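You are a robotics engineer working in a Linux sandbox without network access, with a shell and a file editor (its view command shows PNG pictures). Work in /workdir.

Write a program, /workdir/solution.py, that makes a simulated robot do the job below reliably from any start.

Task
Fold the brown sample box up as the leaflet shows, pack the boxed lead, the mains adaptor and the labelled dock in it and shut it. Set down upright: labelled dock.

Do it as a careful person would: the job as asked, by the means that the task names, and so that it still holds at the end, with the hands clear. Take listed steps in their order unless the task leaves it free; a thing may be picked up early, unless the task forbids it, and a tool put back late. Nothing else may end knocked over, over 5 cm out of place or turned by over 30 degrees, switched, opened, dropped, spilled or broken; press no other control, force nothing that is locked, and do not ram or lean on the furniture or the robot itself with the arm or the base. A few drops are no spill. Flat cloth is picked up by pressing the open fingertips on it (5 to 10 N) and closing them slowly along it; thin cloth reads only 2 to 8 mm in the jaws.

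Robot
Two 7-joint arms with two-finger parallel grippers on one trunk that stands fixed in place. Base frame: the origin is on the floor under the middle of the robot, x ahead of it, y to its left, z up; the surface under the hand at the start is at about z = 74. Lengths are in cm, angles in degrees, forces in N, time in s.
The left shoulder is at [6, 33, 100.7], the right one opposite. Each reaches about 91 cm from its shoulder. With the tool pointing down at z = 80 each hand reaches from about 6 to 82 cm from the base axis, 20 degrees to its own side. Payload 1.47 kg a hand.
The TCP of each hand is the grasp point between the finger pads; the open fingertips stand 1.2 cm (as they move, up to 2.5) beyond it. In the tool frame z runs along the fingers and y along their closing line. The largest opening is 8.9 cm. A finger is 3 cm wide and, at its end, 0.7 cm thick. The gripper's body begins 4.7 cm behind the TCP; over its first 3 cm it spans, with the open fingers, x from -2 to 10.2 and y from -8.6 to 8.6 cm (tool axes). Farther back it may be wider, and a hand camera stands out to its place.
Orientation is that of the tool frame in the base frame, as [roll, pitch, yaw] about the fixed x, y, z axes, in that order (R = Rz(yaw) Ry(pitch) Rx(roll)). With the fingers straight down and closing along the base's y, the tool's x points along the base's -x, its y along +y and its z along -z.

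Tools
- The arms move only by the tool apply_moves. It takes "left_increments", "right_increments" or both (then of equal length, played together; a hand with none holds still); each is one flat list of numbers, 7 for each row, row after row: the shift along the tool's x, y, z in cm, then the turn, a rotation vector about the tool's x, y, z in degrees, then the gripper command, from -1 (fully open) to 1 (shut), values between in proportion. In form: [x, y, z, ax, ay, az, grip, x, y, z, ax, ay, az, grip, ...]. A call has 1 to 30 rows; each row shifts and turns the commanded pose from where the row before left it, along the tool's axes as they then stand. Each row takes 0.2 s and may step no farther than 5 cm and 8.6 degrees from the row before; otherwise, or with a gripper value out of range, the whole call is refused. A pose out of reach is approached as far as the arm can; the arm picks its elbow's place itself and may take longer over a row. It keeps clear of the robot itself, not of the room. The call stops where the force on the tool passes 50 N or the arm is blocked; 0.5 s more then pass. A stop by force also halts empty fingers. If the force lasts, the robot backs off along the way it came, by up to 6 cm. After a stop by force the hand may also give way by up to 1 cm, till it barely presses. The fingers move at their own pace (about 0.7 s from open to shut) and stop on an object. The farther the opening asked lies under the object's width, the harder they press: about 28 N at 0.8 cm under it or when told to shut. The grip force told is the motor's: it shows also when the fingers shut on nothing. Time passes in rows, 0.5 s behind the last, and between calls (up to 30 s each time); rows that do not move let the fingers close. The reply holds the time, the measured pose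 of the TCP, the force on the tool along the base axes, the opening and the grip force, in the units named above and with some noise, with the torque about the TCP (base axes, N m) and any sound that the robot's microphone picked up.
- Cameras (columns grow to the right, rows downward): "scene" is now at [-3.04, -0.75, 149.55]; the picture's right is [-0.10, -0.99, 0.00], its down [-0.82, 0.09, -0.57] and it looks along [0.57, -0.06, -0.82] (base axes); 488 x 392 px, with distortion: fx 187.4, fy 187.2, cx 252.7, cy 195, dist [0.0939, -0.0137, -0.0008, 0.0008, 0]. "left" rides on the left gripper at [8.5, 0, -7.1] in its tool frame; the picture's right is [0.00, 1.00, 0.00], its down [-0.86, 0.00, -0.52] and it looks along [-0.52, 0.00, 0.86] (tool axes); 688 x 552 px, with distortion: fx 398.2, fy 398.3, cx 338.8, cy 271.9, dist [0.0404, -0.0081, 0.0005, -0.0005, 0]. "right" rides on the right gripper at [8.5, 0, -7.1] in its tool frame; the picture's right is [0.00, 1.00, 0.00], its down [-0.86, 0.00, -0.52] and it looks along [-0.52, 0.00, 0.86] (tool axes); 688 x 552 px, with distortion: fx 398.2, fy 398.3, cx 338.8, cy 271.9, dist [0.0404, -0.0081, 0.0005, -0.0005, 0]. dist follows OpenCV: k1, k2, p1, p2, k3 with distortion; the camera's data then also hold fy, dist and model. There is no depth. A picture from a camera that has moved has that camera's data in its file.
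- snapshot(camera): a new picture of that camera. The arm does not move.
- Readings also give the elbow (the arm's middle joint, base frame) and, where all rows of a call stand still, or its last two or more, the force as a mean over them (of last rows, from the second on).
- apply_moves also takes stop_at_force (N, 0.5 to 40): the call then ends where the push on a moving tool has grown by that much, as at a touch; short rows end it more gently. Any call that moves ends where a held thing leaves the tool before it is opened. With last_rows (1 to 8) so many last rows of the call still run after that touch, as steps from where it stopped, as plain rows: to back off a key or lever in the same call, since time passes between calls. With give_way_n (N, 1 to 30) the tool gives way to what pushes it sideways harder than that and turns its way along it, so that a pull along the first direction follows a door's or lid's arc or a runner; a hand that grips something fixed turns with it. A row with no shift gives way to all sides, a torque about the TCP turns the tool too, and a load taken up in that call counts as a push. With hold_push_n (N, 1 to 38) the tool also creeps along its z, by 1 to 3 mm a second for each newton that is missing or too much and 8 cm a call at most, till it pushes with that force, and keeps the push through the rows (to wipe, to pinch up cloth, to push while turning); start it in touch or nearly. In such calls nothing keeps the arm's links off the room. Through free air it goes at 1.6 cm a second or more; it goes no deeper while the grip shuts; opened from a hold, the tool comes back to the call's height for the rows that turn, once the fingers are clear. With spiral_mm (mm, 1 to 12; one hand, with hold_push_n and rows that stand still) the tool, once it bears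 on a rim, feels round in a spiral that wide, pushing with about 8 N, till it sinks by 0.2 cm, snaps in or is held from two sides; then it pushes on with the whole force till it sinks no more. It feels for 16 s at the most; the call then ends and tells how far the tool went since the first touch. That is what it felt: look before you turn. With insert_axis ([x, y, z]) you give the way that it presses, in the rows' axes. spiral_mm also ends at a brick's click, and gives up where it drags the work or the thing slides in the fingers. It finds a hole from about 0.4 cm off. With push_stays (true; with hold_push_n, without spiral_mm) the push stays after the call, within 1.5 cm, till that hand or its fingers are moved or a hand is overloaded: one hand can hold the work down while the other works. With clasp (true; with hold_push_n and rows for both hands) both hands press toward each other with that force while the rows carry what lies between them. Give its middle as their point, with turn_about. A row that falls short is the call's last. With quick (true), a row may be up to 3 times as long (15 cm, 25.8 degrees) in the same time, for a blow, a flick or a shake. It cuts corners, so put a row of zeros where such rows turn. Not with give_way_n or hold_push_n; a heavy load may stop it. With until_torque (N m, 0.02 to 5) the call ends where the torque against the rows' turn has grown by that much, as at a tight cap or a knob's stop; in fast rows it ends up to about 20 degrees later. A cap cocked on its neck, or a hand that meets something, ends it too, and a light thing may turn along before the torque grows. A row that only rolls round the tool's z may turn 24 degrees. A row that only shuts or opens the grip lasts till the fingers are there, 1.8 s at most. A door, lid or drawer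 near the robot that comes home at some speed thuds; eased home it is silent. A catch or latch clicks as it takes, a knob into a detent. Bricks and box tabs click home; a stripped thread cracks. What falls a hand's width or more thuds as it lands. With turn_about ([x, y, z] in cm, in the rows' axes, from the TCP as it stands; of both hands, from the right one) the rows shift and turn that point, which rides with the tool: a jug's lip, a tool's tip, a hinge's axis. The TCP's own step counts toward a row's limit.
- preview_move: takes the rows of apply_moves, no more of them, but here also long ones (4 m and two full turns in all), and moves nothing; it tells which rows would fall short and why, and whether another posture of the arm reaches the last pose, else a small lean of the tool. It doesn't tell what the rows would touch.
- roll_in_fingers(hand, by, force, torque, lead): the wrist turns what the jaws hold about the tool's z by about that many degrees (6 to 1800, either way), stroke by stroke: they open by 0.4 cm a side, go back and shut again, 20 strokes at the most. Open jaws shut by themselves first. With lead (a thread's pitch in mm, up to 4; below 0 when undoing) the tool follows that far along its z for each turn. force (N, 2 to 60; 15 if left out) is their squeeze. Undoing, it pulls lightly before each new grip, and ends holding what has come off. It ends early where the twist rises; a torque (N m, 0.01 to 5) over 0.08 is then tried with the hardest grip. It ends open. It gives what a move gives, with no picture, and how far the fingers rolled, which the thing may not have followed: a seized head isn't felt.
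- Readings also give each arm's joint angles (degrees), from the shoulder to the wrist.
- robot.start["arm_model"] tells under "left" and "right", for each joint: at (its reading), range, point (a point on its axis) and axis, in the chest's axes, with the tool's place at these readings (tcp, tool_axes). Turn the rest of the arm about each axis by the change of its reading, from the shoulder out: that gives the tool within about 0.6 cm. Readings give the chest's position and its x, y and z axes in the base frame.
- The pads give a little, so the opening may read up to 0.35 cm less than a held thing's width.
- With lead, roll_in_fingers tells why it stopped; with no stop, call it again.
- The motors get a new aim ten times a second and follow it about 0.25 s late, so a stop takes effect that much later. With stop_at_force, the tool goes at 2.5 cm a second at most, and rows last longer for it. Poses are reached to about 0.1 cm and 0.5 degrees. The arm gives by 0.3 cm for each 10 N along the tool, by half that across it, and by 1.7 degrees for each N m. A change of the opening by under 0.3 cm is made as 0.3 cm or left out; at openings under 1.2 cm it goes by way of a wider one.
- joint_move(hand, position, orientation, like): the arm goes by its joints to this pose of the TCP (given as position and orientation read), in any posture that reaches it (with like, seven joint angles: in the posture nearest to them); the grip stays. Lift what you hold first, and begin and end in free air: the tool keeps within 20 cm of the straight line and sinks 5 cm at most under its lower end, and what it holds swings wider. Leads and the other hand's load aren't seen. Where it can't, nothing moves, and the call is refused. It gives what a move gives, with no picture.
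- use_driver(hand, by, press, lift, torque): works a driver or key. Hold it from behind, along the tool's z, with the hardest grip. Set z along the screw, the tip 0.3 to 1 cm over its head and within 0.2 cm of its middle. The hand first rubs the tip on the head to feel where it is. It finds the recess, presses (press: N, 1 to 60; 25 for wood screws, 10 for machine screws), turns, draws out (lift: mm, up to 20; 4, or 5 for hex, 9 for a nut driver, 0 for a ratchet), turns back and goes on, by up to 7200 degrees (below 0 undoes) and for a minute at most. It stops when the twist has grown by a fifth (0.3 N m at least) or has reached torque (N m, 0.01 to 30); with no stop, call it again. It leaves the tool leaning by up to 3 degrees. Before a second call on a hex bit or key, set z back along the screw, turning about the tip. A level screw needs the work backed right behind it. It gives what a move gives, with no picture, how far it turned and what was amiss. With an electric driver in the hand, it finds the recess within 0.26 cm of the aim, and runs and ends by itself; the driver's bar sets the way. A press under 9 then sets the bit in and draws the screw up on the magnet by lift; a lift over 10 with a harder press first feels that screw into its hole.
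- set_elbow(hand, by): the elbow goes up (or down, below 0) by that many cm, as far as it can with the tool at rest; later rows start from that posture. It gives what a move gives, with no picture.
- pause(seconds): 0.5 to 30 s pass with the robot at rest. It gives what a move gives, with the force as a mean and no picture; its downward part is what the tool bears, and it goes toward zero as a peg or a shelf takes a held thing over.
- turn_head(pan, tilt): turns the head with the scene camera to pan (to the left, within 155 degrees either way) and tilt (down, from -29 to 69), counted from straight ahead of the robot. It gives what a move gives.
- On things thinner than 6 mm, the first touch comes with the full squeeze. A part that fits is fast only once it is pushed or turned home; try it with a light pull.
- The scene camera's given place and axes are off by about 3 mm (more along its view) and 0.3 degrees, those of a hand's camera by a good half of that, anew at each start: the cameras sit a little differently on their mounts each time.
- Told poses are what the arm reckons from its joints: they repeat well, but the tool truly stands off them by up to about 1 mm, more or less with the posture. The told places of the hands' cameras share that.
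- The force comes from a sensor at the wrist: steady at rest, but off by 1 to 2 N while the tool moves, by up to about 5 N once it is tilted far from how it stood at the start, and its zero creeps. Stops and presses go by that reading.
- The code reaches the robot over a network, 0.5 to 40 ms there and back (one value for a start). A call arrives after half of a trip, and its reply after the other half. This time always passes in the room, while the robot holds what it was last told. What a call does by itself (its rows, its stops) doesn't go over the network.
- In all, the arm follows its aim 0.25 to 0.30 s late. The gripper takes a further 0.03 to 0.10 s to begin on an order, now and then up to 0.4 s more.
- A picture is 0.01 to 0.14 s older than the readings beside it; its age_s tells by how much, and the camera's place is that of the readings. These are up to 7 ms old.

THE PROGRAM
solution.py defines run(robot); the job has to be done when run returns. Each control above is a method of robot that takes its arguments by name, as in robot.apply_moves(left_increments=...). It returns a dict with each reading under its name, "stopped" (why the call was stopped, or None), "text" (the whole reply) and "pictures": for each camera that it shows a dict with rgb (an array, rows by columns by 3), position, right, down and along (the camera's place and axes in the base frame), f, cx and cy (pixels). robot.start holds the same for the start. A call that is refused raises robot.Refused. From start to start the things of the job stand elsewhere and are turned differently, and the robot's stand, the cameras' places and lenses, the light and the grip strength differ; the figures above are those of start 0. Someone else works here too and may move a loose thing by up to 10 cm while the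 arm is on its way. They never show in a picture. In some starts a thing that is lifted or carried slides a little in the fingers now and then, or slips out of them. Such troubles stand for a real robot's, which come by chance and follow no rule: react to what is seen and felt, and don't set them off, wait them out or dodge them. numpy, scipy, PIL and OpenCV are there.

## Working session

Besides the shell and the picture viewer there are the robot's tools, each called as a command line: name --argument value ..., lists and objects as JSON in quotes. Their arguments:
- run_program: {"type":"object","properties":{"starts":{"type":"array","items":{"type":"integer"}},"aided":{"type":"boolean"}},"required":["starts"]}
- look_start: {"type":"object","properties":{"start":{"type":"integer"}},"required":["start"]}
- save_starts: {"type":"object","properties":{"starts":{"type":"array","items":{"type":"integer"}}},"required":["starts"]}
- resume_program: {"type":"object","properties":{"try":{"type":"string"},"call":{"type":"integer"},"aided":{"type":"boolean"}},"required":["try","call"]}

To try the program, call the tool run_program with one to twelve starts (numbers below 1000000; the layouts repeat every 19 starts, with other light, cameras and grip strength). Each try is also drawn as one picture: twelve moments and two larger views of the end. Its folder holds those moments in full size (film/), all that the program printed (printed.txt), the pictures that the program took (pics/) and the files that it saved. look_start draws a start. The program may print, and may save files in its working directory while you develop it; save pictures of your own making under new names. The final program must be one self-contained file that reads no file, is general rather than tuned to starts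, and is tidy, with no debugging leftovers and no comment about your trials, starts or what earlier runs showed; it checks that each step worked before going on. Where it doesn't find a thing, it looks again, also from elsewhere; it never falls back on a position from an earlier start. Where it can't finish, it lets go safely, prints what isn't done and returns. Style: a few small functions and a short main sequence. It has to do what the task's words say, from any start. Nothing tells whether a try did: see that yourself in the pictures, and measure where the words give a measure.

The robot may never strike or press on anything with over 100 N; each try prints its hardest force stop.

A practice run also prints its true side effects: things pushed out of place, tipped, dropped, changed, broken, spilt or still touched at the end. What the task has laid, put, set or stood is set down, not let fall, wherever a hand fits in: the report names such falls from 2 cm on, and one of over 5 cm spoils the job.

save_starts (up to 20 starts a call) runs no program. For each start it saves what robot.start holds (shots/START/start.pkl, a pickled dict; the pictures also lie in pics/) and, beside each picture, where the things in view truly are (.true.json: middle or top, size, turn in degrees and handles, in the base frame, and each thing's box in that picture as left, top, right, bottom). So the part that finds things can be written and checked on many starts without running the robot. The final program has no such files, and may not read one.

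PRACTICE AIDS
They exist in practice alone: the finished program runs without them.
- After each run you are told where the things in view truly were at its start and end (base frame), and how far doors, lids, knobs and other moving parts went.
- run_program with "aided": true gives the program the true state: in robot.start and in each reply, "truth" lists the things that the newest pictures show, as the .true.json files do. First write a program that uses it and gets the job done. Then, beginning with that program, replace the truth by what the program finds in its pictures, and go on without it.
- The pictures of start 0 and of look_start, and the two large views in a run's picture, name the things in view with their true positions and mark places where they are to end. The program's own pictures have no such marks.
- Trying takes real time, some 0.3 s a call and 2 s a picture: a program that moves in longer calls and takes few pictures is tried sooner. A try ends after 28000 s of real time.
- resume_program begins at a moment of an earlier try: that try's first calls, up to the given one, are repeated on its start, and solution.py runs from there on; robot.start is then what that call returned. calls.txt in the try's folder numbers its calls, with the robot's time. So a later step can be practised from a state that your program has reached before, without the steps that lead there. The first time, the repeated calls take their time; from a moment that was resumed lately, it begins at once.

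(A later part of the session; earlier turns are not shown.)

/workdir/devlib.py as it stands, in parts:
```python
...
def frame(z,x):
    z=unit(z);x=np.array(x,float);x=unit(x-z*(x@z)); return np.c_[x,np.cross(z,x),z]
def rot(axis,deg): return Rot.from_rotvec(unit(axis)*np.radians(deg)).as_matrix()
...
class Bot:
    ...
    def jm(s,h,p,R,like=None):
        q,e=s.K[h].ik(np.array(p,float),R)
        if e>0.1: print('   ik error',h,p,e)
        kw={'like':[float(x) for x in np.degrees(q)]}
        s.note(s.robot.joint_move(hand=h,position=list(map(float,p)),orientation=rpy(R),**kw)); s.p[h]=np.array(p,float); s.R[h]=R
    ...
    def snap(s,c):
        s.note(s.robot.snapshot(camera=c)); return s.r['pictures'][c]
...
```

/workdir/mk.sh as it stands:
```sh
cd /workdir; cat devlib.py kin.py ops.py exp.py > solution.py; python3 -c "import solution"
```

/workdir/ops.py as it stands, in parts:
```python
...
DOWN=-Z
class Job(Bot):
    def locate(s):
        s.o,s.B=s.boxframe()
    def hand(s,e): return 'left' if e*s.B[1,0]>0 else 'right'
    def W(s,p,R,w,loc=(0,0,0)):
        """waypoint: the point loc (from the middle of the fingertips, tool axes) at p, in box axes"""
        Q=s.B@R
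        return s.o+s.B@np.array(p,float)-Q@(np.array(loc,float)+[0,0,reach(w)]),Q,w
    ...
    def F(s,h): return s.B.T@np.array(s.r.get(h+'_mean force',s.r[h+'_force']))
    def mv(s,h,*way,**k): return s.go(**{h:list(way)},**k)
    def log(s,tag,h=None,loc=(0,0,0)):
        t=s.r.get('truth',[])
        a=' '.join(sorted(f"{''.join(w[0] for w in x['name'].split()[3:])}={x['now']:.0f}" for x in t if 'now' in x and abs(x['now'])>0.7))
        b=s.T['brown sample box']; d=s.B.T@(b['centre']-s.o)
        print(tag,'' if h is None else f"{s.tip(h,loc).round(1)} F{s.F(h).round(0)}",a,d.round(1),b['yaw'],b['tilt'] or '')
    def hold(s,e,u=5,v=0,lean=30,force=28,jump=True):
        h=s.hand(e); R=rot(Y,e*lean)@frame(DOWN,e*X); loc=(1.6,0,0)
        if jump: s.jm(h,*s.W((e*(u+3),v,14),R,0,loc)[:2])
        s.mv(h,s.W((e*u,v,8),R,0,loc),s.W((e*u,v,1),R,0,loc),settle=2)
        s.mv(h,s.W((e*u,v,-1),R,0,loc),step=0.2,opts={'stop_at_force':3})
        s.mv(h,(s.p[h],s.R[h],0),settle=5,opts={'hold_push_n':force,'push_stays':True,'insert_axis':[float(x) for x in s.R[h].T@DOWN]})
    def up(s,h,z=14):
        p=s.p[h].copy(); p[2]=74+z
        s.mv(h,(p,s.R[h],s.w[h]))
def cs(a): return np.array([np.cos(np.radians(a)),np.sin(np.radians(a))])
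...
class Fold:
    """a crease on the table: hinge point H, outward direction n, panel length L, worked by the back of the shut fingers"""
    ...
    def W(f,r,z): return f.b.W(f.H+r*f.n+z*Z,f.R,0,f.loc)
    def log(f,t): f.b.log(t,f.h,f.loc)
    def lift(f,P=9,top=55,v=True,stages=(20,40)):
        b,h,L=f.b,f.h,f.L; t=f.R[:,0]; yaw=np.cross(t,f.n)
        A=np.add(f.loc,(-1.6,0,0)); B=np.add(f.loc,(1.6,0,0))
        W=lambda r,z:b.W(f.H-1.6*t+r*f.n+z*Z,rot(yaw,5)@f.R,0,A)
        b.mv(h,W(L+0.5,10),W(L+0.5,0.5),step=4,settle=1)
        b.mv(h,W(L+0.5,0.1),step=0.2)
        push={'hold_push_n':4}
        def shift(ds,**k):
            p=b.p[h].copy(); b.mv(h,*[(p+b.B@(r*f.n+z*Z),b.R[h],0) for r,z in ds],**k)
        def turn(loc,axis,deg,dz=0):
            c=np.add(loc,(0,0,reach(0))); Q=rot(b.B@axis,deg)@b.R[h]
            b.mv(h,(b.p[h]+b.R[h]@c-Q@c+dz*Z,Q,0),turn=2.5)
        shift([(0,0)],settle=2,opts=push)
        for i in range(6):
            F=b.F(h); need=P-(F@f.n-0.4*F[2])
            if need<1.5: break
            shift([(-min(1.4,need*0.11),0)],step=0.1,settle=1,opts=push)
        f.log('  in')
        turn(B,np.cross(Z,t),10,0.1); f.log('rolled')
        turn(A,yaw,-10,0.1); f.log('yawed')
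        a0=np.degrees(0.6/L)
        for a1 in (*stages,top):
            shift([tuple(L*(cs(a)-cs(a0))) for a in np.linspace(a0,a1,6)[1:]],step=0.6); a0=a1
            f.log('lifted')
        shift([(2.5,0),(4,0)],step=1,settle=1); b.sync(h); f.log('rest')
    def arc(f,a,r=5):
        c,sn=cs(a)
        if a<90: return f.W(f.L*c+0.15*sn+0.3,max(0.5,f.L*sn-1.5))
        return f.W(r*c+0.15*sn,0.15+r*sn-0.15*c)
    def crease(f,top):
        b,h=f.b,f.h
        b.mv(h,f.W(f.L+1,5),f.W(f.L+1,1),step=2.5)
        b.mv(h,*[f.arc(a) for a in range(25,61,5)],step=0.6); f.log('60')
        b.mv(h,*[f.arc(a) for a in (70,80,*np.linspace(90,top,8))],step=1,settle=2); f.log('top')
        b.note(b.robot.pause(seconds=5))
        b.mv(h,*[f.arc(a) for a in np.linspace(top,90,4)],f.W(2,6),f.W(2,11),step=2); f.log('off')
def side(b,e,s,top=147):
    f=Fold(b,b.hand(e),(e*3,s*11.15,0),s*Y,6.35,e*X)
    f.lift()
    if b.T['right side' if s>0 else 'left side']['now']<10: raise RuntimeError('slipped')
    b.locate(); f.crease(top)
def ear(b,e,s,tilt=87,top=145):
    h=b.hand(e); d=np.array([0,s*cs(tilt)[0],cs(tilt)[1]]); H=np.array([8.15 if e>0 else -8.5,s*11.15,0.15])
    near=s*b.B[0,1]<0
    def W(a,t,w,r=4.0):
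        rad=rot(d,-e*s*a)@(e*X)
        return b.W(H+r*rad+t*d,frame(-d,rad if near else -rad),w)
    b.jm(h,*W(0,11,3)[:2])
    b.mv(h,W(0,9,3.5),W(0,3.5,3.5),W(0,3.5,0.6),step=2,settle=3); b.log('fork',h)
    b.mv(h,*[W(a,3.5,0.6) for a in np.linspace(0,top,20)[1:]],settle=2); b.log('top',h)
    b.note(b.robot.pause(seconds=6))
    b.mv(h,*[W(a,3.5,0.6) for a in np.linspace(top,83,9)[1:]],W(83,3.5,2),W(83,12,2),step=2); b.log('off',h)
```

resume_program --try "026_start18" --call 67 --aided true

```text
start 18: the program ran to its end; ended at 240 s after 30 calls; force stops 0; side effects: sample box is still touched; sample box inner is still touched; picture: runs/027_start18/film.png
truly, at the start (base frame, cm): brown sample box middle [44.5, 24.1, 74.1], turned 179.0 degrees; boxed lead middle [55.5, -32.1, 75.4], turned -126.0 degrees; brown sample box inside top [44.5, 24.0, 74.3], turned 179.0 degrees; mains adaptor middle [49.1, -27.0, 75.7], turned -131.0 degrees; labelled dock middle [42.5, -21.7, 76.8], turned -124.0 degrees; brown sample box left side middle [58.8, 23.8, 74.1], turned to 0.0 degrees (shut 90.0, open 0.0); brown sample box left back ear middle [58.5, 12.5, 74.1], turned to 0.0 degrees (shut 90.0, open 0.0); brown sample box back wall middle [44.2, 12.3, 74.1], turned to -0.0 degrees (shut 90.0, open 0.0); brown sample box left front ear middle [59.0, 35.0, 74.1], turned to -0.0 degrees (shut 90.0, open 0.0); brown sample box front wall middle [44.8, 35.9, 74.1], turned to -0.0 degrees (shut 90.0, open 0.0); brown sample box wall top middle [44.9, 39.4, 74.1], turned to -0.0 degrees (shut 90.0, open 0.0); brown sample box left lid wing middle [57.0, 0.3, 74.1], turned to 0.0 degrees (shut 90.0, open 0.0); brown sample box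 lid middle [43.9, 1.0, 74.1], turned to 0.0 degrees (shut 90.0, open 0.0); brown sample box inner wall middle [44.9, 42.9, 74.1], turned to -0.0 degrees (shut 90.0, open 0.0); brown sample box right side middle [30.2, 24.5, 74.1], turned to 0.0 degrees (shut 90.0, open 0.0); brown sample box right back ear middle [29.9, 13.2, 74.1], turned to 0.0 degrees (shut 90.0, open 0.0)
truly, at the end (base frame, cm): brown sample box middle [45.5, 24.8, 74.1], turned 179.0 degrees; brown sample box inside top [45.5, 24.6, 74.3], turned 179.0 degrees; labelled dock middle [42.5, -21.7, 76.8], turned -124.0 degrees; brown sample box inner wall middle [45.6, 29.8, 80.5], turned to 73.2 degrees (shut 90.0, open 0.0); brown sample box wall top middle [45.6, 33.0, 80.8], turned to 25.8 degrees (shut 90.0, open 0.0); brown sample box front wall middle [45.6, 33.3, 77.3], turned to 91.9 degrees (shut 90.0, open 0.0); brown sample box back wall middle [45.3, 12.9, 74.1], turned to 0.0 degrees (shut 90.0, open 0.0); brown sample box left back ear middle [54.1, 16.0, 77.7], turned to 84.4 degrees (shut 90.0, open 0.0); brown sample box right back ear middle [36.6, 16.2, 77.7], turned to 82.7 degrees (shut 90.0, open 0.0); brown sample box left front ear middle [54.4, 32.4, 77.7], turned to 100.6 degrees (shut 90.0, open 0.0); brown sample box right front ear middle [36.8, 32.7, 77.7], turned to 100.6 degrees (shut 90.0, open 0.0); brown sample box left side middle [57.1, 24.6, 77.3], turned to 81.0 degrees (shut 90.0, open 0.0); brown sample box right side middle [33.8, 25.0, 77.3], turned to 81.0 degrees (shut 90.0, open 0.0); brown sample box lid middle [45.1, 1.6, 74.1], turned to -0.0 degrees (shut 90.0, open 0.0); brown sample box right lid wing middle [31.9, 1.5, 74.2], turned to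 0.1 degrees (shut 90.0, open 0.0); brown sample box lid flap middle [44.9, -9.2, 74.2], turned to 0.0 degrees (shut 90.0, open 0.0)
truly, parts that move: brown sample box left side turns from 90 (shut) to 0 (open) degrees: 0 at the start, 0 to 140 on the way, 81 at the end; brown sample box left back ear turns from 90 (shut) to 0 (open) degrees: 0 at the start, -10.6 to 144 on the way, 84.4 at the end; brown sample box back wall turns from 90 (shut) to 0 (open) degrees: -0 at the start, -0.1 to 1.3 on the way, 0 at the end; brown sample box left front ear turns from 90 (shut) to 0 (open) degrees: -0 at the start, -10.6 to 141.8 on the way, 100.6 at the end; brown sample box front wall turns from 90 (shut) to 0 (open) degrees: -0 at the start, -4.5 to 92.7 on the way, 91.9 at the end; brown sample box wall top turns from 90 (shut) to 0 (open) degrees: -0 at the start, -0 to 52.9 on the way, 25.8 at the end; brown sample box left lid wing turns from 90 (shut) to 0 (open) degrees: 0 at the start, 0 to 0.1 on the way, 0.1 at the end; brown sample box lid turns from 90 (shut) to 0 (open) degrees: 0 at the start, 0 to 0.1 on the way, -0 at the end
  in [22. -0.  0.] F[11.  1.  3.] lbe=84 lfe=83 ls=82 rbe=83 rfe=84 rs=80 [ 0.3 -0.1  0.1] 179.0 
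rolled [22.1  0.   0.3] F[11.  1.  2.] iw=2 lbe=84 lfe=83 ls=82 rbe=83 rfe=84 rs=80 wt=2 [ 0.3 -0.2  0.1] 179.0 
yawed [22.   0.   0.3] F[16. -0.  0.] iw=2 lbe=84 lfe=83 ls=82 rbe=83 rfe=84 rs=80 wt=2 [ 0.2 -0.2  0.1] 179.0 
lifted [21.7 -0.   2.1] F[13.  1.  2.] fw=2 iw=9 lbe=84 lfe=83 ls=82 rbe=83 rfe=84 rs=80 wt=9 [ 0.2 -0.2  0.1] 179.0 
lifted [20.9 -0.   4.2] F[11.  2.  3.] fw=7 iw=14 lbe=84 lfe=83 ls=82 rbe=83 rfe=84 rs=80 wt=14 [ 0.2 -0.2  0.1] 179.0 
lifted [19.1 -0.   7.1] F[4. 0. 1.] fw=18 iw=15 lbe=84 lfe=83 ls=82 rbe=83 rfe=84 rs=80 wt=23 [ 0.2 -0.2  0.1] 179.0 
lifted [16.7 -0.   9.6] F[3. 1. 1.] fw=34 iw=14 lbe=84 lfe=83 ls=82 rbe=83 rfe=84 rs=80 wt=23 [ 0.2 -0.2  0.1] 179.0 
rest [20.5 -0.   9.6] F[-0. -0.  0.] fw=9 lbe=84 lfe=83 ls=82 rbe=83 rfe=84 rs=80 wt=8 [ 0.2 -0.2  0.1] 179.0 
60 [15.6 -0.1  9.8] F[ 2. -1.  1.] fw=45 iw=11 lbe=84 lfe=83 ls=82 rbe=83 rfe=84 rs=80 wt=22 [0.  0.  0.1] 179.0 
80 [11.3 -0.  11.3] F[ 1. -0.  1.] fw=70 iw=8 lbe=84 lfe=85 ls=81 rbe=83 rfe=85 rs=80 wt=18 [0.  0.  0.1] 179.0 
90 [ 8.8 -0.  11.8] F[ 1.  0. -0.] fw=83 iw=6 lbe=84 lfe=88 ls=81 rbe=83 rfe=88 rs=80 wt=16 [0.  0.  0.1] 179.0 
105 [ 7.4 -0.  11.7] F[ 1. -0.  1.] fw=89 iw=6 lbe=84 lfe=90 ls=81 rbe=83 rfe=90 rs=80 wt=16 [ 0.  -0.1  0.1] 179.0 
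120 [ 6.  -0.  11.2] F[ 2. -1.  1.] fw=92 iw=10 lbe=84 lfe=99 ls=81 rbe=83 rfe=98 rs=80 wt=21 [ 0.  -0.1  0.1] 179.0 
135 [ 4.9 -0.  10.4] F[ 2. -1.  2.] fw=93 iw=13 lbe=84 lfe=106 ls=81 rbe=83 rfe=105 rs=80 wt=30 [ 0.1 -0.1  0.1] 179.0 
150 [ 4.  -0.   9.4] F[ 2. -1.  3.] fw=93 iw=13 lbe=84 lfe=106 ls=81 rbe=83 rfe=105 rs=80 wt=44 [ 0.1 -0.1  0.1] 179.0 
165 [ 3.4 -0.   8.2] F[1. 1. 6.] fw=93 iw=19 lbe=84 lfe=106 ls=81 rbe=83 rfe=106 rs=81 wt=53 [ 0.1 -0.1  0.1] 179.0 
180 [ 3.3 -0.1  7. ] F[ 5.  3. 11.] fw=92 iw=49 lbe=84 lfe=104 ls=81 rbe=83 rfe=104 rs=81 wt=40 [ 0.1 -0.1  0.1] 179.0 
195 [ 3.5 -0.1  6.4] F[ 6. 10. 29.] fw=92 iw=73 lbe=84 lfe=101 ls=81 rbe=83 rfe=101 rs=81 wt=26 [ 0.1 -0.1  0.1] 179.0
```

```bash
cd /workdir
tail -12 runs/027_start18/calls.txt | head -12; cat > exp.py <<'E'
def run(robot):
    b=Job(robot); b.locate()
    far=np.sign(b.B[0,1]); h='left'
    f=Fold(b,h,(8.65,0,0),X,12.95,far*Y)
    top=lambda a,r=4.6:f.W(-0.6+r*cs(a)[0]+0.15*cs(a)[1],6.7+r*cs(a)[1]-0.15*cs(a)[0])
    for a in range(170,271,10):
        b.mv(h,top(a),step=0.3,settle=1); f.log(a)
        if b.r['stopped']: break
    b.snap('left')
E
sh mk.sh
```

```text
86 220.0 s apply_moves
87 224.4 s apply_moves
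88 226.6 s apply_moves
89 228.5 s apply_moves
90 230.1 s apply_moves
91 231.7 s apply_moves
92 233.2 s apply_moves
93 234.8 s apply_moves
94 236.3 s apply_moves
95 237.9 s apply_moves
96 239.5 s apply_moves
97 239.5 s snapshot
```

resume_program --try "027_start18" --call 94 --aided true

```text
start 18: the program ran to its end; ended at 251 s after 12 calls; force stops 0; side effects: sample box is still touched; sample box inner is still touched; picture: runs/028_start18/film.png
truly, at the start (base frame, cm): brown sample box middle [44.5, 24.1, 74.1], turned 179.0 degrees; boxed lead middle [55.5, -32.1, 75.4], turned -126.0 degrees; brown sample box inside top [44.5, 24.0, 74.3], turned 179.0 degrees; mains adaptor middle [49.1, -27.0, 75.7], turned -131.0 degrees; labelled dock middle [42.5, -21.7, 76.8], turned -124.0 degrees; brown sample box left side middle [58.8, 23.8, 74.1], turned to 0.0 degrees (shut 90.0, open 0.0); brown sample box left back ear middle [58.5, 12.5, 74.1], turned to 0.0 degrees (shut 90.0, open 0.0); brown sample box back wall middle [44.2, 12.3, 74.1], turned to -0.0 degrees (shut 90.0, open 0.0); brown sample box left front ear middle [59.0, 35.0, 74.1], turned to -0.0 degrees (shut 90.0, open 0.0); brown sample box front wall middle [44.8, 35.9, 74.1], turned to -0.0 degrees (shut 90.0, open 0.0); brown sample box wall top middle [44.9, 39.4, 74.1], turned to -0.0 degrees (shut 90.0, open 0.0); brown sample box left lid wing middle [57.0, 0.3, 74.1], turned to 0.0 degrees (shut 90.0, open 0.0); brown sample box lid middle [43.9, 1.0, 74.1], turned to 0.0 degrees (shut 90.0, open 0.0); brown sample box inner wall middle [44.9, 42.9, 74.1], turned to -0.0 degrees (shut 90.0, open 0.0); brown sample box right side middle [30.2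, 24.5, 74.1], turned to 0.0 degrees (shut 90.0, open 0.0); brown sample box right back ear middle [29.9, 13.2, 74.1], turned to 0.0 degrees (shut 90.0, open 0.0)
truly, at the end (base frame, cm): brown sample box middle [45.6, 25.7, 74.1], turned 179.0 degrees; brown sample box inside top [45.6, 25.5, 74.3], turned 179.0 degrees; labelled dock middle [42.5, -21.7, 76.8], turned -124.0 degrees; brown sample box inner wall middle [45.7, 33.5, 77.7], turned to 117.0 degrees (shut 90.0, open 0.0); brown sample box wall top middle [45.7, 34.1, 80.6], turned to 58.5 degrees (shut 90.0, open 0.0); brown sample box front wall middle [45.7, 34.4, 77.3], turned to 90.1 degrees (shut 90.0, open 0.0); brown sample box back wall middle [45.4, 13.9, 74.1], turned to 0.0 degrees (shut 90.0, open 0.0); brown sample box left front ear middle [54.1, 33.9, 77.4], turned to 89.7 degrees (shut 90.0, open 0.0); brown sample box right front ear middle [37.4, 34.2, 77.4], turned to 89.7 degrees (shut 90.0, open 0.0); brown sample box left back ear middle [53.8, 16.9, 77.4], turned to 84.3 degrees (shut 90.0, open 0.0); brown sample box right back ear middle [37.1, 17.2, 77.4], turned to 82.6 degrees (shut 90.0, open 0.0); brown sample box left side middle [56.8, 25.5, 77.3], turned to 87.7 degrees (shut 90.0, open 0.0); brown sample box right side middle [34.3, 25.9, 77.3], turned to 87.7 degrees (shut 90.0, open 0.0); brown sample box lid middle [45.1, 2.6, 74.2], turned to -0.0 degrees (shut 90.0, open 0.0); brown sample box right lid wing middle [32.0, 2.4, 74.2], turned to 0.1 degrees (shut 90.0, open 0.0); brown sample box lid flap middle [45.0, -8.3, 74.2], turned to 0.0 degrees (shut 90.0, open 0.0)
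truly, parts that move: brown sample box left side turns from 90 (shut) to 0 (open) degrees: 0 at the start, 0 to 87.7 on the way, 87.7 at the end; brown sample box left back ear turns from 90 (shut) to 0 (open) degrees: 0 at the start, 0 to 84.3 on the way, 84.3 at the end; brown sample box back wall turns from 90 (shut) to 0 (open) degrees: -0 at the start, -0.1 to 0.1 on the way, 0 at the end; brown sample box left front ear turns from 90 (shut) to 0 (open) degrees: -0 at the start, -0 to 106.2 on the way, 89.7 at the end; brown sample box front wall turns from 90 (shut) to 0 (open) degrees: -0 at the start, -0.2 to 92.7 on the way, 90.1 at the end; brown sample box wall top turns from 90 (shut) to 0 (open) degrees: -0 at the start, -0 to 58.5 on the way, 58.5 at the end; brown sample box left lid wing turns from 90 (shut) to 0 (open) degrees: 0 at the start, 0 to 0.1 on the way, 0.1 at the end; brown sample box lid turns from 90 (shut) to 0 (open) degrees: 0 at the start, -0.1 to 0.1 on the way, -0 at the end
170 [3.3 0.1 7.7] F[-3.  1.  7.] fw=92 iw=29 lfe=105 ls=81 rbe=83 rfe=105 rs=81 wt=50 [0.  0.  0.1] 179.0 
180 [3.2 0.  7. ] F[-1.  3.  9.] fw=92 iw=48 lfe=104 ls=81 rbe=83 rfe=104 rs=81 wt=41 [0.  0.  0.1] 179.0 
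190 [3.4 0.  6.6] F[ 1.  7. 18.] fw=92 iw=62 lfe=102 ls=81 rbe=83 rfe=102 rs=81 wt=33 [0.  0.  0.1] 179.0 
200 [3.6 0.  6.2] F[ 2. 11. 27.] fw=92 iw=78 lfe=100 ls=82 rbe=83 rfe=100 rs=82 wt=24 [0.  0.  0.1] 179.0 
210 [ 3.8 -0.1  5.7] F[ 0. 12. 31.] fw=91 iw=93 lfe=96 ls=82 rbe=83 rfe=96 rs=82 wt=18 [0.  0.  0.1] 179.0 
220 [ 4.1 -0.1  4.3] F[-3.  3. 15.] fw=89 iw=99 lfe=89 ls=84 rbe=83 rfe=89 rs=84 wt=34 [0.  0.  0.1] 179.0 
230 [ 4.3 -0.1  3.9] F[-9.  5. 20.] fw=89 iw=103 lfe=89 ls=84 rbe=83 rfe=89 rs=84 wt=37 [0.  0.  0.1] 179.0 
240 [ 4.7 -0.1  3.6] F[-14.   5.  22.] fw=89 iw=107 lfe=89 ls=85 rbe=83 rfe=89 rs=85 wt=41 [0.1 0.  0.1] 179.0 
250 [ 5.2 -0.2  3.2] F[-16.   5.  21.] fw=89 iw=110 lfe=89 ls=86 rbe=83 rfe=89 rs=86 wt=48 [ 0.2 -0.1  0.1] 179.0 
260 [ 6.  -0.3  2.7] F[-16.  -1.  14.] fw=90 iw=114 lfe=90 ls=87 rbe=83 rfe=90 rs=87 wt=57 [ 0.5 -0.1  0.1] 179.0 
270 [ 6.7 -0.2  2.4] F[-21.  -0.  12.] fw=90 iw=117 lfe=90 ls=88 rbe=83 rfe=90 rs=88 wt=58 [ 0.9 -0.1  0.1] 179.0
```

```bash
cd /workdir
python3 - <<'E'
s=open('ops.py').read()
s+='''def front_crease(b):
    far=np.sign(b.B[0,1]); h=b.hand(1)
    f=Fold(b,h,(15.2,0,0),X,6.4,far*Y)
    b.jm(h,*f.W(7,12)[:2])
    f.lift(P=9,top=55); b.locate()
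    f=Fold(b,h,(14.85,0,0),X,6.75,far*Y); f.crease(152); b.locate()
    f=Fold(b,h,(8.65,0,0),X,6.35,far*Y)
    b.mv(h,f.W(8,11)); f.lift(P=10,top=50); b.locate()
def front_roll(b):
    far=np.sign(b.B[0,1]); h=b.hand(1)
    def W(Po,lean,w):
        R=rot(Y,lean)@frame(DOWN,far*Y)
        return b.W((Po[0],0,Po[1]),R,w,(0,np.sign(R[0,1])*w/2,0))
    def wall(a,lean=30):
        n=np.array([cs(a)[1],-cs(a)[0]])
        if a<90-lean: return W((8.65,0.15)+6.35*cs(a)+0.15*n-1.2*cs(90-lean),lean,8.8)
        return W((8.65,0.15)+5.1*cs(a)+0.15*n,lean,8.8)
    b.up(h,14)
    b.mv(h,W((17,11),30,8.8),W((16.5,2),30,8.8),W((15.3,1),30,8.8),step=2); b.log('seat',h)
    for A in (45,60,75,88):
        b.mv(h,*[wall(a) for a in np.linspace(A-15,A,4)],step=0.5,settle=1); b.log(A,h)
    b.mv(h,W((8.95,5.1),30,5.8),*[W((8.95,5.1),30,5.8)]*3); b.log('over',h)
    for a in range(180,271,10):
        Pi=(7.9,6.35)+4.3*cs(a)+0.15*np.array([cs(a)[1],-cs(a)[0]]); lean=20*(270-a)/90
        w=(8.9-Pi[0])/cs(lean)[0]
        b.mv(h,W((8.9,Pi[1]-w*cs(lean)[1]),lean,w),step=0.25,turn=2,settle=1); b.log(f"{a} w={b.r[h+'_opening']} g={b.r[h+'_finger_force']}",h)
    b.mv(h,(b.p[h],b.R[h],0.6),settle=4); b.log(f"w={b.r[h+'_opening']} g={b.r[h+'_finger_force']}",h)
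    b.mv(h,(b.p[h],b.R[h],3),settle=4); b.up(h,14); b.log('free',h)
'''
s=s.replace("        print(tag,'' if","        a=' '.join(x for x in a.split() if x[:3] not in getattr(s,'mute',()))\n        print(tag,'' if")
open('ops.py','w').write(s)
E
cat > exp.py <<'E'
def run(robot):
    b=Job(robot); b.locate(); b.mute=('lbe','rbe','rfe','rs=')
    b.up('right',14); b.up('left',12); b.locate()
    b.hold(-1,u=4,force=24)
    front_crease(b); front_roll(b)
    b.snap('left')
E
sh mk.sh
```

```text
(no output)
```

resume_program --try "026_start18" --call 67 --aided true

```text
start 18: the program ran to its end; ended at 310 s after 64 calls; force stops 0; side effects: sample box is still touched; picture: runs/029_start18/film.png
truly, at the start (base frame, cm): brown sample box middle [44.5, 24.1, 74.1], turned 179.0 degrees; boxed lead middle [55.5, -32.1, 75.4], turned -126.0 degrees; brown sample box inside top [44.5, 24.0, 74.3], turned 179.0 degrees; mains adaptor middle [49.1, -27.0, 75.7], turned -131.0 degrees; labelled dock middle [42.5, -21.7, 76.8], turned -124.0 degrees; brown sample box left side middle [58.8, 23.8, 74.1], turned to 0.0 degrees (shut 90.0, open 0.0); brown sample box left back ear middle [58.5, 12.5, 74.1], turned to 0.0 degrees (shut 90.0, open 0.0); brown sample box back wall middle [44.2, 12.3, 74.1], turned to -0.0 degrees (shut 90.0, open 0.0); brown sample box left front ear middle [59.0, 35.0, 74.1], turned to -0.0 degrees (shut 90.0, open 0.0); brown sample box front wall middle [44.8, 35.9, 74.1], turned to -0.0 degrees (shut 90.0, open 0.0); brown sample box wall top middle [44.9, 39.4, 74.1], turned to -0.0 degrees (shut 90.0, open 0.0); brown sample box left lid wing middle [57.0, 0.3, 74.1], turned to 0.0 degrees (shut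 90.0, open 0.0); brown sample box lid middle [43.9, 1.0, 74.1], turned to 0.0 degrees (shut 90.0, open 0.0); brown sample box inner wall middle [44.9, 42.9, 74.1], turned to -0.0 degrees (shut 90.0, open 0.0); brown sample box right side middle [30.2, 24.5, 74.1], turned to 0.0 degrees (shut 90.0, open 0.0); brown sample box right back ear middle [29.9, 13.2, 74.1], turned to 0.0 degrees (shut 90.0, open 0.0)
truly, at the end (base frame, cm): brown sample box middle [45.6, 25.0, 74.1], turned 179.0 degrees; brown sample box inside top [45.6, 24.8, 74.3], turned 179.0 degrees; labelled dock middle [42.5, -21.7, 76.8], turned -124.0 degrees; brown sample box back wall middle [45.4, 13.2, 74.1], turned to 0.0 degrees (shut 90.0, open 0.0); brown sample box left back ear middle [54.1, 16.3, 77.7], turned to 84.4 degrees (shut 90.0, open 0.0); brown sample box right back ear middle [36.7, 16.4, 77.8], turned to 82.7 degrees (shut 90.0, open 0.0); brown sample box left side middle [57.2, 24.9, 77.3], turned to 82.0 degrees (shut 90.0, open 0.0); brown sample box right side middle [33.9, 25.1, 77.3], turned to 80.2 degrees (shut 90.0, open 0.0); brown sample box right front ear middle [36.9, 33.7, 77.8], turned to 84.1 degrees (shut 90.0, open 0.0); brown sample box left front ear middle [54.4, 33.6, 77.7], turned to 83.1 degrees (shut 90.0, open 0.0); brown sample box front wall middle [45.7, 36.8, 74.1], turned to -0.0 degrees (shut 90.0, open 0.0); brown sample box wall top middle [45.8, 40.3, 74.1], turned to -0.0 degrees (shut 90.0, open 0.0); brown sample box inner wall middle [45.8, 43.7, 74.2], turned to 0.0 degrees (shut 90.0, open 0.0); brown sample box lid middle [45.3, 1.9, 74.1], turned to -0.0 degrees (shut 90.0, open 0.0); brown sample box right lid wing middle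 [32.1, 1.7, 74.2], turned to 0.1 degrees (shut 90.0, open 0.0); brown sample box lid flap middle [45.2, -9.0, 74.2], turned to 0.0 degrees (shut 90.0, open 0.0)
truly, parts that move: brown sample box left side turns from 90 (shut) to 0 (open) degrees: 0 at the start, 0 to 82.1 on the way, 82 at the end; brown sample box left back ear turns from 90 (shut) to 0 (open) degrees: 0 at the start, 0 to 84.4 on the way, 84.4 at the end; brown sample box back wall turns from 90 (shut) to 0 (open) degrees: -0 at the start, -0.1 to -0 on the way, 0 at the end; brown sample box left front ear turns from 90 (shut) to 0 (open) degrees: -0 at the start, -0 to 83.1 on the way, 83.1 at the end; brown sample box front wall turns from 90 (shut) to 0 (open) degrees: -0 at the start, -0.2 to -0 on the way, -0 at the end; brown sample box wall top turns from 90 (shut) to 0 (open) degrees: -0 at the start, -0 to -0 on the way, -0 at the end; brown sample box left lid wing turns from 90 (shut) to 0 (open) degrees: 0 at the start, 0 to 0.1 on the way, 0.1 at the end; brown sample box lid turns from 90 (shut) to 0 (open) degrees: 0 at the start, 0 to 0.1 on the way, -0 at the end
 [ 0.4 -0.2  0.1] 179.0 
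yawed [16.2  0.1  0.6] F[-0.  0.  0.] lfe=83 ls=82 [ 0.4 -0.2  0.1] 179.0 
lifted [15.9  0.1  2.2] F[-0. -0.  0.] lfe=83 ls=82 [ 0.4 -0.2  0.1] 179.0 
lifted [14.7  0.2  4.2] F[-0. -0. -0.] lfe=83 ls=82 [ 0.4 -0.3  0.1] 179.0 
lifted [13.5  0.1  5.3] F[-0. -0.  0.] lfe=83 ls=82 [ 0.4 -0.3  0.1] 179.0 
rest [17.6  0.1  5.2] F[-0. -0.  0.] lfe=83 ls=82 [ 0.4 -0.3  0.1] 179.0 
60 [18.6  0.1  4.4] F[-0. -0. -0.] lfe=83 ls=82 [0.  0.  0.1] 179.0 
top [10.5  0.   2.6] F[-0. -0.  0.] lfe=83 ls=82 [0.  0.  0.1] 179.0 
off [16.8 -0.1 11. ] F[-0.  0. -0.] lfe=83 ls=82 [0.1 0.  0.1] 179.0 
  in [9.  0.1 0.3] F[ 1. -0.  2.] lfe=83 ls=82 [0.  0.  0.1] 179.0 
rolled [9.  0.1 0.6] F[ 0. -0. -0.] lfe=83 ls=82 [0.  0.  0.1] 179.0 
yawed [8.6 0.1 0.7] F[ 0. -0. -0.] lfe=83 ls=82 [0.  0.  0.1] 179.0 
lifted [8.2 0.  2.3] F[-0.  0.  0.] lfe=83 ls=82 [0.  0.  0.1] 179.0 
lifted [7.2 0.1 4.2] F[-0.  0.  0.] lfe=83 ls=82 [0.  0.  0.1] 179.0 
lifted [6.4 0.  4.9] F[-0. -0.  0.] lfe=83 ls=82 [0.  0.  0.1] 179.0 
rest [10.5  0.   5. ] F[-0.  0.  0.] lfe=83 ls=82 [0.  0.  0.1] 179.0 
seat [11.4  0.   3.2] F[0. 0. 0.] lfe=83 ls=82 [ 0.  -0.1  0.1] 179.0 
45 [8.7 0.  5.7] F[-0. -0. -0.] lfe=83 ls=82 [ 0.  -0.1  0.1] 179.0 
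60 [7.5 0.1 6.7] F[ 0. -0. -0.] lfe=83 ls=82 [ 0.  -0.1  0.1] 179.0 
75 [6.2 0.  7.2] F[0. 0. 0.] lfe=83 ls=82 [ 0.  -0.1  0.1] 179.0 
88 [5.1 0.  7.5] F[ 0.  0. -0.] lfe=83 ls=82 [ 0.  -0.1  0.1] 179.0 
over [6.3 0.  6.6] F[ 0. -0.  0.] lfe=83 ls=82 [ 0.  -0.1  0.1] 179.0 
180 w=5.8 g=0.1 [ 6.1 -0.   5.6] F[-0.  0.  0.] lfe=83 ls=82 [ 0.  -0.1  0.1] 179.0 
190 w=5.48 g=0.0 [6.2 0.1 4.9] F[-0.  0.  0.] lfe=83 ls=82 [ 0.  -0.1  0.1] 179.0 
200 w=5.2 g=0.0 [6.3 0.  4.3] F[-0.  0.  0.] lfe=83 ls=82 [ 0.  -0.1  0.1] 179.0 
210 w=4.88 g=0.1 [6.4 0.  3.8] F[-0.  0.  0.] lfe=83 ls=82 [ 0.  -0.1  0.1] 179.0 
220 w=4.6 g=0.1 [6.6 0.  3.3] F[-0.  0.  0.] lfe=83 ls=82 [ 0.  -0.1  0.1] 179.0 
230 w=3.96 g=0.1 [ 6.9 -0.   2.9] F[-0.  0.  0.] lfe=83 ls=82 [ 0.  -0.1  0.1] 179.0 
240 w=3.24 g=0.1 [7.2 0.  2.5] F[-0.  0.  0.] lfe=83 ls=82 [ 0.  -0.1  0.1] 179.0 
250 w=2.56 g=0.0 [ 7.5 -0.1  2.2] F[0. 0. 0.] lfe=83 ls=82 [ 0.  -0.1  0.1] 179.0 
260 w=1.88 g=0.1 [ 7.8 -0.   2.1] F[-0.  0.  0.] lfe=83 ls=82 [ 0.  -0.1  0.1] 179.0 
270 w=1.16 g=0.1 [8.2 0.  2. ] F[-0.  0. -0.] lfe=83 ls=82 [ 0.  -0.1  0.1] 179.0 
w=0.52 g=0.0 [8.3 0.  2.1] F[-0.  0. -0.] lfe=83 ls=82 [ 0.  -0.1  0.1] 179.0 
free [ 8.3  0.1 11.5] F[0. 0. 1.] lfe=83 ls=82 [ 0.  -0.1  0.1] 179.0
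```

```bash
cd /workdir && head -3 runs/029_start18/printed.txt; sed -n 68,82p runs/029_start18/calls.txt; sed -n 68,80p runs/027_start18/calls.txt
```

```text
  in [16.6  0.1  0.3] F[2. 1. 4.] lfe=83 ls=82 [ 0.4 -0.2  0.1] 179.0 
rolled [16.5  0.2  0.6] F[-1.  1.  2.] lfe=83 ls=82 [ 0.4 -0.2  0.1] 179.0 
yawed [16.2  0.1  0.6] F[-0.  0.  0.] lfe=83 ls=82 [ 0.4 -0.2  0.1] 179.0 
68 188.5 s apply_moves
69 189.9 s apply_moves
70 191.5 s joint_move
71 193.7 s apply_moves
72 195.5 s apply_moves
73 197.3 s apply_moves
74 199.8 s joint_move
75 201.5 s apply_moves
76 202.4 s apply_moves
77 203.6 s apply_moves
78 206.8 s apply_moves
79 209.6 s apply_moves
80 212.3 s apply_moves
81 215.1 s apply_moves
82 217.8 s apply_moves
68 188.6 s apply_moves
69 189.7 s apply_moves
70 191.4 s joint_move
71 193.6 s apply_moves
72 195.4 s apply_moves
73 197.1 s apply_moves
74 199.4 s joint_move
75 201.0 s apply_moves
76 202.0 s apply_moves
77 203.1 s apply_moves
78 205.7 s apply_moves
79 207.1 s apply_moves
80 208.4 s apply_moves
```

```bash
cd /workdir
python3 - <<'E'
s=open('ops.py').read()
s=s.replace("W(L+0.5,10),W(L+0.5,0.5)","W(L+0.9,10),W(L+0.9,0.5)").replace("b.mv(h,W(L+0.5,0.1),step=0.2)","b.mv(h,W(L+0.9,0.1),step=0.2)")
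s=s.replace("""'insert_axis':[float(x) for x in s.R[h].T@DOWN]})
""","""'insert_axis':[float(x) for x in s.R[h].T@DOWN]}); s.locate()
""")
s=s.replace("""    f.lift(P=9,top=55); b.locate()
""","""    f.lift(P=9,top=55); b.locate(); assert b.T['wall top']['now']>8
""").replace("f.lift(P=10,top=50); b.locate()","f.lift(P=10,top=50); b.locate(); assert b.T['front wall']['now']>8")
open('ops.py','w').write(s)
E
sh mk.sh
```

```text
(no output)
```

resume_program --try "026_start18" --call 67 --aided true

```text
start 18: the program crashed; ended at 217 s after 18 calls; force stops 0; side effects: sample box is still touched; picture: runs/030_start18/film.png
truly, at the start (base frame, cm): brown sample box middle [44.5, 24.1, 74.1], turned 179.0 degrees; boxed lead middle [55.5, -32.1, 75.4], turned -126.0 degrees; brown sample box inside top [44.5, 24.0, 74.3], turned 179.0 degrees; mains adaptor middle [49.1, -27.0, 75.7], turned -131.0 degrees; labelled dock middle [42.5, -21.7, 76.8], turned -124.0 degrees; brown sample box left side middle [58.8, 23.8, 74.1], turned to 0.0 degrees (shut 90.0, open 0.0); brown sample box left back ear middle [58.5, 12.5, 74.1], turned to 0.0 degrees (shut 90.0, open 0.0); brown sample box back wall middle [44.2, 12.3, 74.1], turned to -0.0 degrees (shut 90.0, open 0.0); brown sample box left front ear middle [59.0, 35.0, 74.1], turned to -0.0 degrees (shut 90.0, open 0.0); brown sample box front wall middle [44.8, 35.9, 74.1], turned to -0.0 degrees (shut 90.0, open 0.0); brown sample box wall top middle [44.9, 39.4, 74.1], turned to -0.0 degrees (shut 90.0, open 0.0); brown sample box left lid wing middle [57.0, 0.3, 74.1], turned to 0.0 degrees (shut 90.0, open 0.0); brown sample box lid middle [43.9, 1.0, 74.1], turned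 to 0.0 degrees (shut 90.0, open 0.0); brown sample box inner wall middle [44.9, 42.9, 74.1], turned to -0.0 degrees (shut 90.0, open 0.0); brown sample box right side middle [30.2, 24.5, 74.1], turned to 0.0 degrees (shut 90.0, open 0.0); brown sample box right back ear middle [29.9, 13.2, 74.1], turned to 0.0 degrees (shut 90.0, open 0.0)
truly, at the end (base frame, cm): brown sample box middle [45.4, 24.8, 74.1], turned 179.0 degrees; brown sample box inside top [45.4, 24.6, 74.3], turned 179.0 degrees; labelled dock middle [42.5, -21.7, 76.8], turned -124.0 degrees; brown sample box inner wall middle [45.8, 43.3, 75.4], turned to 19.5 degrees (shut 90.0, open 0.0); brown sample box back wall middle [45.2, 12.9, 74.1], turned to 0.0 degrees (shut 90.0, open 0.0); brown sample box left back ear middle [53.9, 16.0, 77.7], turned to 84.4 degrees (shut 90.0, open 0.0); brown sample box right back ear middle [36.4, 16.2, 77.7], turned to 82.7 degrees (shut 90.0, open 0.0); brown sample box wall top middle [45.7, 40.1, 74.2], turned to 3.0 degrees (shut 90.0, open 0.0); brown sample box left side middle [57.0, 24.5, 77.3], turned to 82.0 degrees (shut 90.0, open 0.0); brown sample box right side middle [33.7, 25.0, 77.3], turned to 80.2 degrees (shut 90.0, open 0.0); brown sample box front wall middle [45.6, 36.6, 74.1], turned to -0.0 degrees (shut 90.0, open 0.0); brown sample box left front ear middle [54.3, 33.3, 77.7], turned to 83.1 degrees (shut 90.0, open 0.0); brown sample box right front ear middle [36.8, 33.5, 77.8], turned to 84.1 degrees (shut 90.0, open 0.0); brown sample box lid middle [45.0, 1.6, 74.1], turned to -0.0 degrees (shut 90.0, open 0.0); brown sample box right lid wing middle [31.8, 1.5, 74.2], turned to 0.1 degrees (shut 90.0, open 0.0); grey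 t-shirt middle [72.8, 61.6, 78.4], its own corners (two of the hem, then the upper outer ends) [[73.5, 52.3, 74.3], [70.9, 62.7, 74.2], [85.2, 53.6, 75.2], [66.8, 54.8, 74.1]], the middle of its top edge [75.9, 72.6, 74.4], 12% lying open
truly, parts that move: brown sample box left side turns from 90 (shut) to 0 (open) degrees: 0 at the start, 0 to 82.1 on the way, 82 at the end; brown sample box left back ear turns from 90 (shut) to 0 (open) degrees: 0 at the start, 0 to 84.4 on the way, 84.4 at the end; brown sample box back wall turns from 90 (shut) to 0 (open) degrees: -0 at the start, -0.1 to -0 on the way, 0 at the end; brown sample box left front ear turns from 90 (shut) to 0 (open) degrees: -0 at the start, -0 to 83.1 on the way, 83.1 at the end; brown sample box front wall turns from 90 (shut) to 0 (open) degrees: -0 at the start, -0.2 to 0.7 on the way, -0 at the end; brown sample box wall top turns from 90 (shut) to 0 (open) degrees: -0 at the start, -0 to 15.8 on the way, 3 at the end; brown sample box left lid wing turns from 90 (shut) to 0 (open) degrees: 0 at the start, 0 to 0.1 on the way, 0.1 at the end; brown sample box lid turns from 90 (shut) to 0 (open) degrees: 0 at the start, 0 to 0.1 on the way, -0 at the end
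  in [21.9  0.   0. ] F[11.  0.  4.] lfe=83 ls=82 [ 0.1 -0.1  0.1] 179.0 
rolled [21.9  0.1  0.3] F[12.  1.  2.] iw=1 lfe=83 ls=82 wt=1 [ 0.1 -0.1  0.1] 179.0 
yawed [21.9  0.1  0.3] F[16. -0.  0.] iw=2 lfe=83 ls=82 wt=2 [ 0.1 -0.1  0.1] 179.0 
lifted [21.5  0.   2. ] F[16.  1.  3.] iw=10 lfe=83 ls=82 wt=10 [ 0.1 -0.1  0.1] 179.0 
lifted [20.2  0.   4.1] F[12.  3.  6.] iw=28 lfe=83 ls=82 wt=16 [ 0.  -0.1  0.1] 179.0 
lifted [18.7  0.   5.2] F[8. 2. 7.] iw=46 lfe=83 ls=82 wt=16 [ 0.  -0.1  0.1] 179.0 
rest [22.3  0.1  4.9] F[-0.  0.  0.] iw=20 lfe=83 ls=82 wt=3 [ 0.1 -0.1  0.1] 179.0 
Traceback (most recent call last):
  File "solution.py", line 231, in run
    front_crease(b); front_roll(b)
    ~~~~~~~~~~~~^^^
  File "solution.py", line 203, in front_crease
    f.lift(P=9,top=55); b.locate(); assert b.T['wall top']['now']>8
                                           ^^^^^^^^^^^^^^^^^^^^^^^^
AssertionError
```

```bash
cd /workdir
python3 - <<'E'
import json
for i in range(19):
    T={t['name']:t for t in json.load(open(f'shots/{i}/pics/000_scene.true.json'))['things']}
    b=T.get('brown sample box'); t=T.get('yellow tray')
    print(i,b and (b['centre'][:2],b['yaw']-90),t and (t['centre'][:2],t['yaw']))
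E
python3 - <<'E'
s=open('ops.py').read()
s=s.replace("def turn(loc,axis,deg,dz=0):","def turn(loc,axis,deg,dz=0,dr=0):").replace("-Q@c+dz*Z,Q,0)","-Q@c+dz*Z+dr*b.B@f.n,Q,0)").replace("turn(A,yaw,-10,0.1)","turn(A,yaw,-10,0.1,0.25)")
s=s.replace("shift([(-min(1.4,need*0.11),0)]","shift([(-(0.9 if i==0 else min(0.6,need*0.06)),0)]").replace("range(6):\n            F=b.F(h)","range(8):\n            F=b.F(h)").replace("def lift(f,P=9","def lift(f,P=10")
s=s.replace("b.mv(h,W(0,9,3.5),W(0,3.5,3.5),W(0,3.5,0.6),step=2,settle=3)","b.mv(h,W(-10,9,4.5),W(-10,3.5,4.5),W(-5,3.5,2.5),W(0,3.5,0.6),step=2,turn=2,settle=3)").replace("b.jm(h,*W(0,11,3)[:2])","b.jm(h,*W(-10,11,3)[:2])")
s+='''def front(b):
    far=np.sign(b.B[0,1]); h=b.hand(1)
    f=Fold(b,h,(8.65,0,0),X,12.95,far*Y)
    b.jm(h,*f.W(13.5,12)[:2])
    f.lift(P=10,top=50,stages=(20,35)); b.locate(); assert b.T['front wall']['now']>8
    b.mv(h,f.W(f.L+1,9),f.W(f.L+1,1.5),step=2.5)
    b.mv(h,*[f.arc(a) for a in range(20,81,5)],step=1); f.log('80')
    def top(a):
        k=np.clip((a-150)/40,0,1); c=np.array([-0.75*k,6.35]); r=5.5-0.9*k
        return f.W(*(c+r*cs(a)+0.15*np.array([cs(a)[1],-cs(a)[0]])))
    for a in range(105,271,15):
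        b.mv(h,top(a-7),top(a),step=0.4,settle=1); f.log(a)
    b.mv(h,f.W(-0.7,1.8),step=0.2,settle=2); f.log('home')
    b.mv(h,f.W(-3,2),f.W(-3,12),step=1); f.log('free')
'''
open('ops.py','w').write(s)
E
```

```text
0 ([54.1, 20.8], 55.0) ([53.5, -31.8], 155.0)
1 ([39.5, 22.0], -251.0) ([49.2, -29.5], -54.0)
2 ([49.3, 22.7], 54.0) ([52.7, -30.3], -96.0)
3 ([47.6, 16.8], -241.0) None
4 ([47.7, 21.6], -266.0) ([41.9, -33.3], -146.0)
5 ([42.7, 27.3], 80.0) ([43.7, -29.5], -32.0)
6 ([48.8, 29.3], -121.0) ([52.8, -26.1], -158.0)
7 ([53.5, 25.0], 88.0) ([55.0, -26.6], -143.0)
8 ([35.4, 20.0], 88.0) ([29.3, -35.0], 0.0)
9 ([50.9, 33.8], -103.0) ([35.5, -19.5], -126.0)
10 ([57.1, 26.3], -110.0) ([56.7, -30.2], -169.0)
11 ([59.5, 28.0], 52.0) ([65.3, -30.1], -177.0)
12 ([57.3, 33.4], 72.0) ([42.7, -30.2], 158.0)
13 ([44.6, 25.9], -250.0) ([47.4, -27.4], -59.0)
14 ([47.4, 26.8], -239.0) ([53.1, -25.1], -158.0)
15 ([44.5, 28.0], -266.0) ([62.4, -26.6], 6.0)
16 ([53.4, 24.5], -261.0) ([47.0, -28.2], -22.0)
17 ([42.6, 20.2], 75.0) ([48.8, -32.9], -112.0)
18 ([44.5, 24.1], 89.0) None
```

```bash
cd /workdir && cat > exp.py <<'E'
def run(robot):
    b=Job(robot); b.locate(); log=b.log; b.log=lambda t,*a,**k: log(t,*a,**k) if t in('top','off') else 0
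    b.jm('left',*b.W((12,0,22),frame(DOWN,X),0)[:2])
    b.hold(-1,force=26)
    side(b,1,1,158); b.locate()
    side(b,1,-1,158); b.locate(); b.log=lambda *a,**k:0
    b.up('right',10); b.hold(-1,u=22,lean=15,force=15,jump=False)
    ear(b,1,-1); ear(b,1,1)
    b.up('right',12); b.hold(1,u=18,lean=15,force=15)
    ear(b,-1,-1); ear(b,-1,1)
    b.up('right',14); b.up('left',12); b.locate(); log('ears'); b.log=log; b.mute=('lbe','rbe')
    b.hold(-1,u=4,force=24)
    front(b)
    b.snap('left')
E
sh mk.sh
```

```text
(no output)
```

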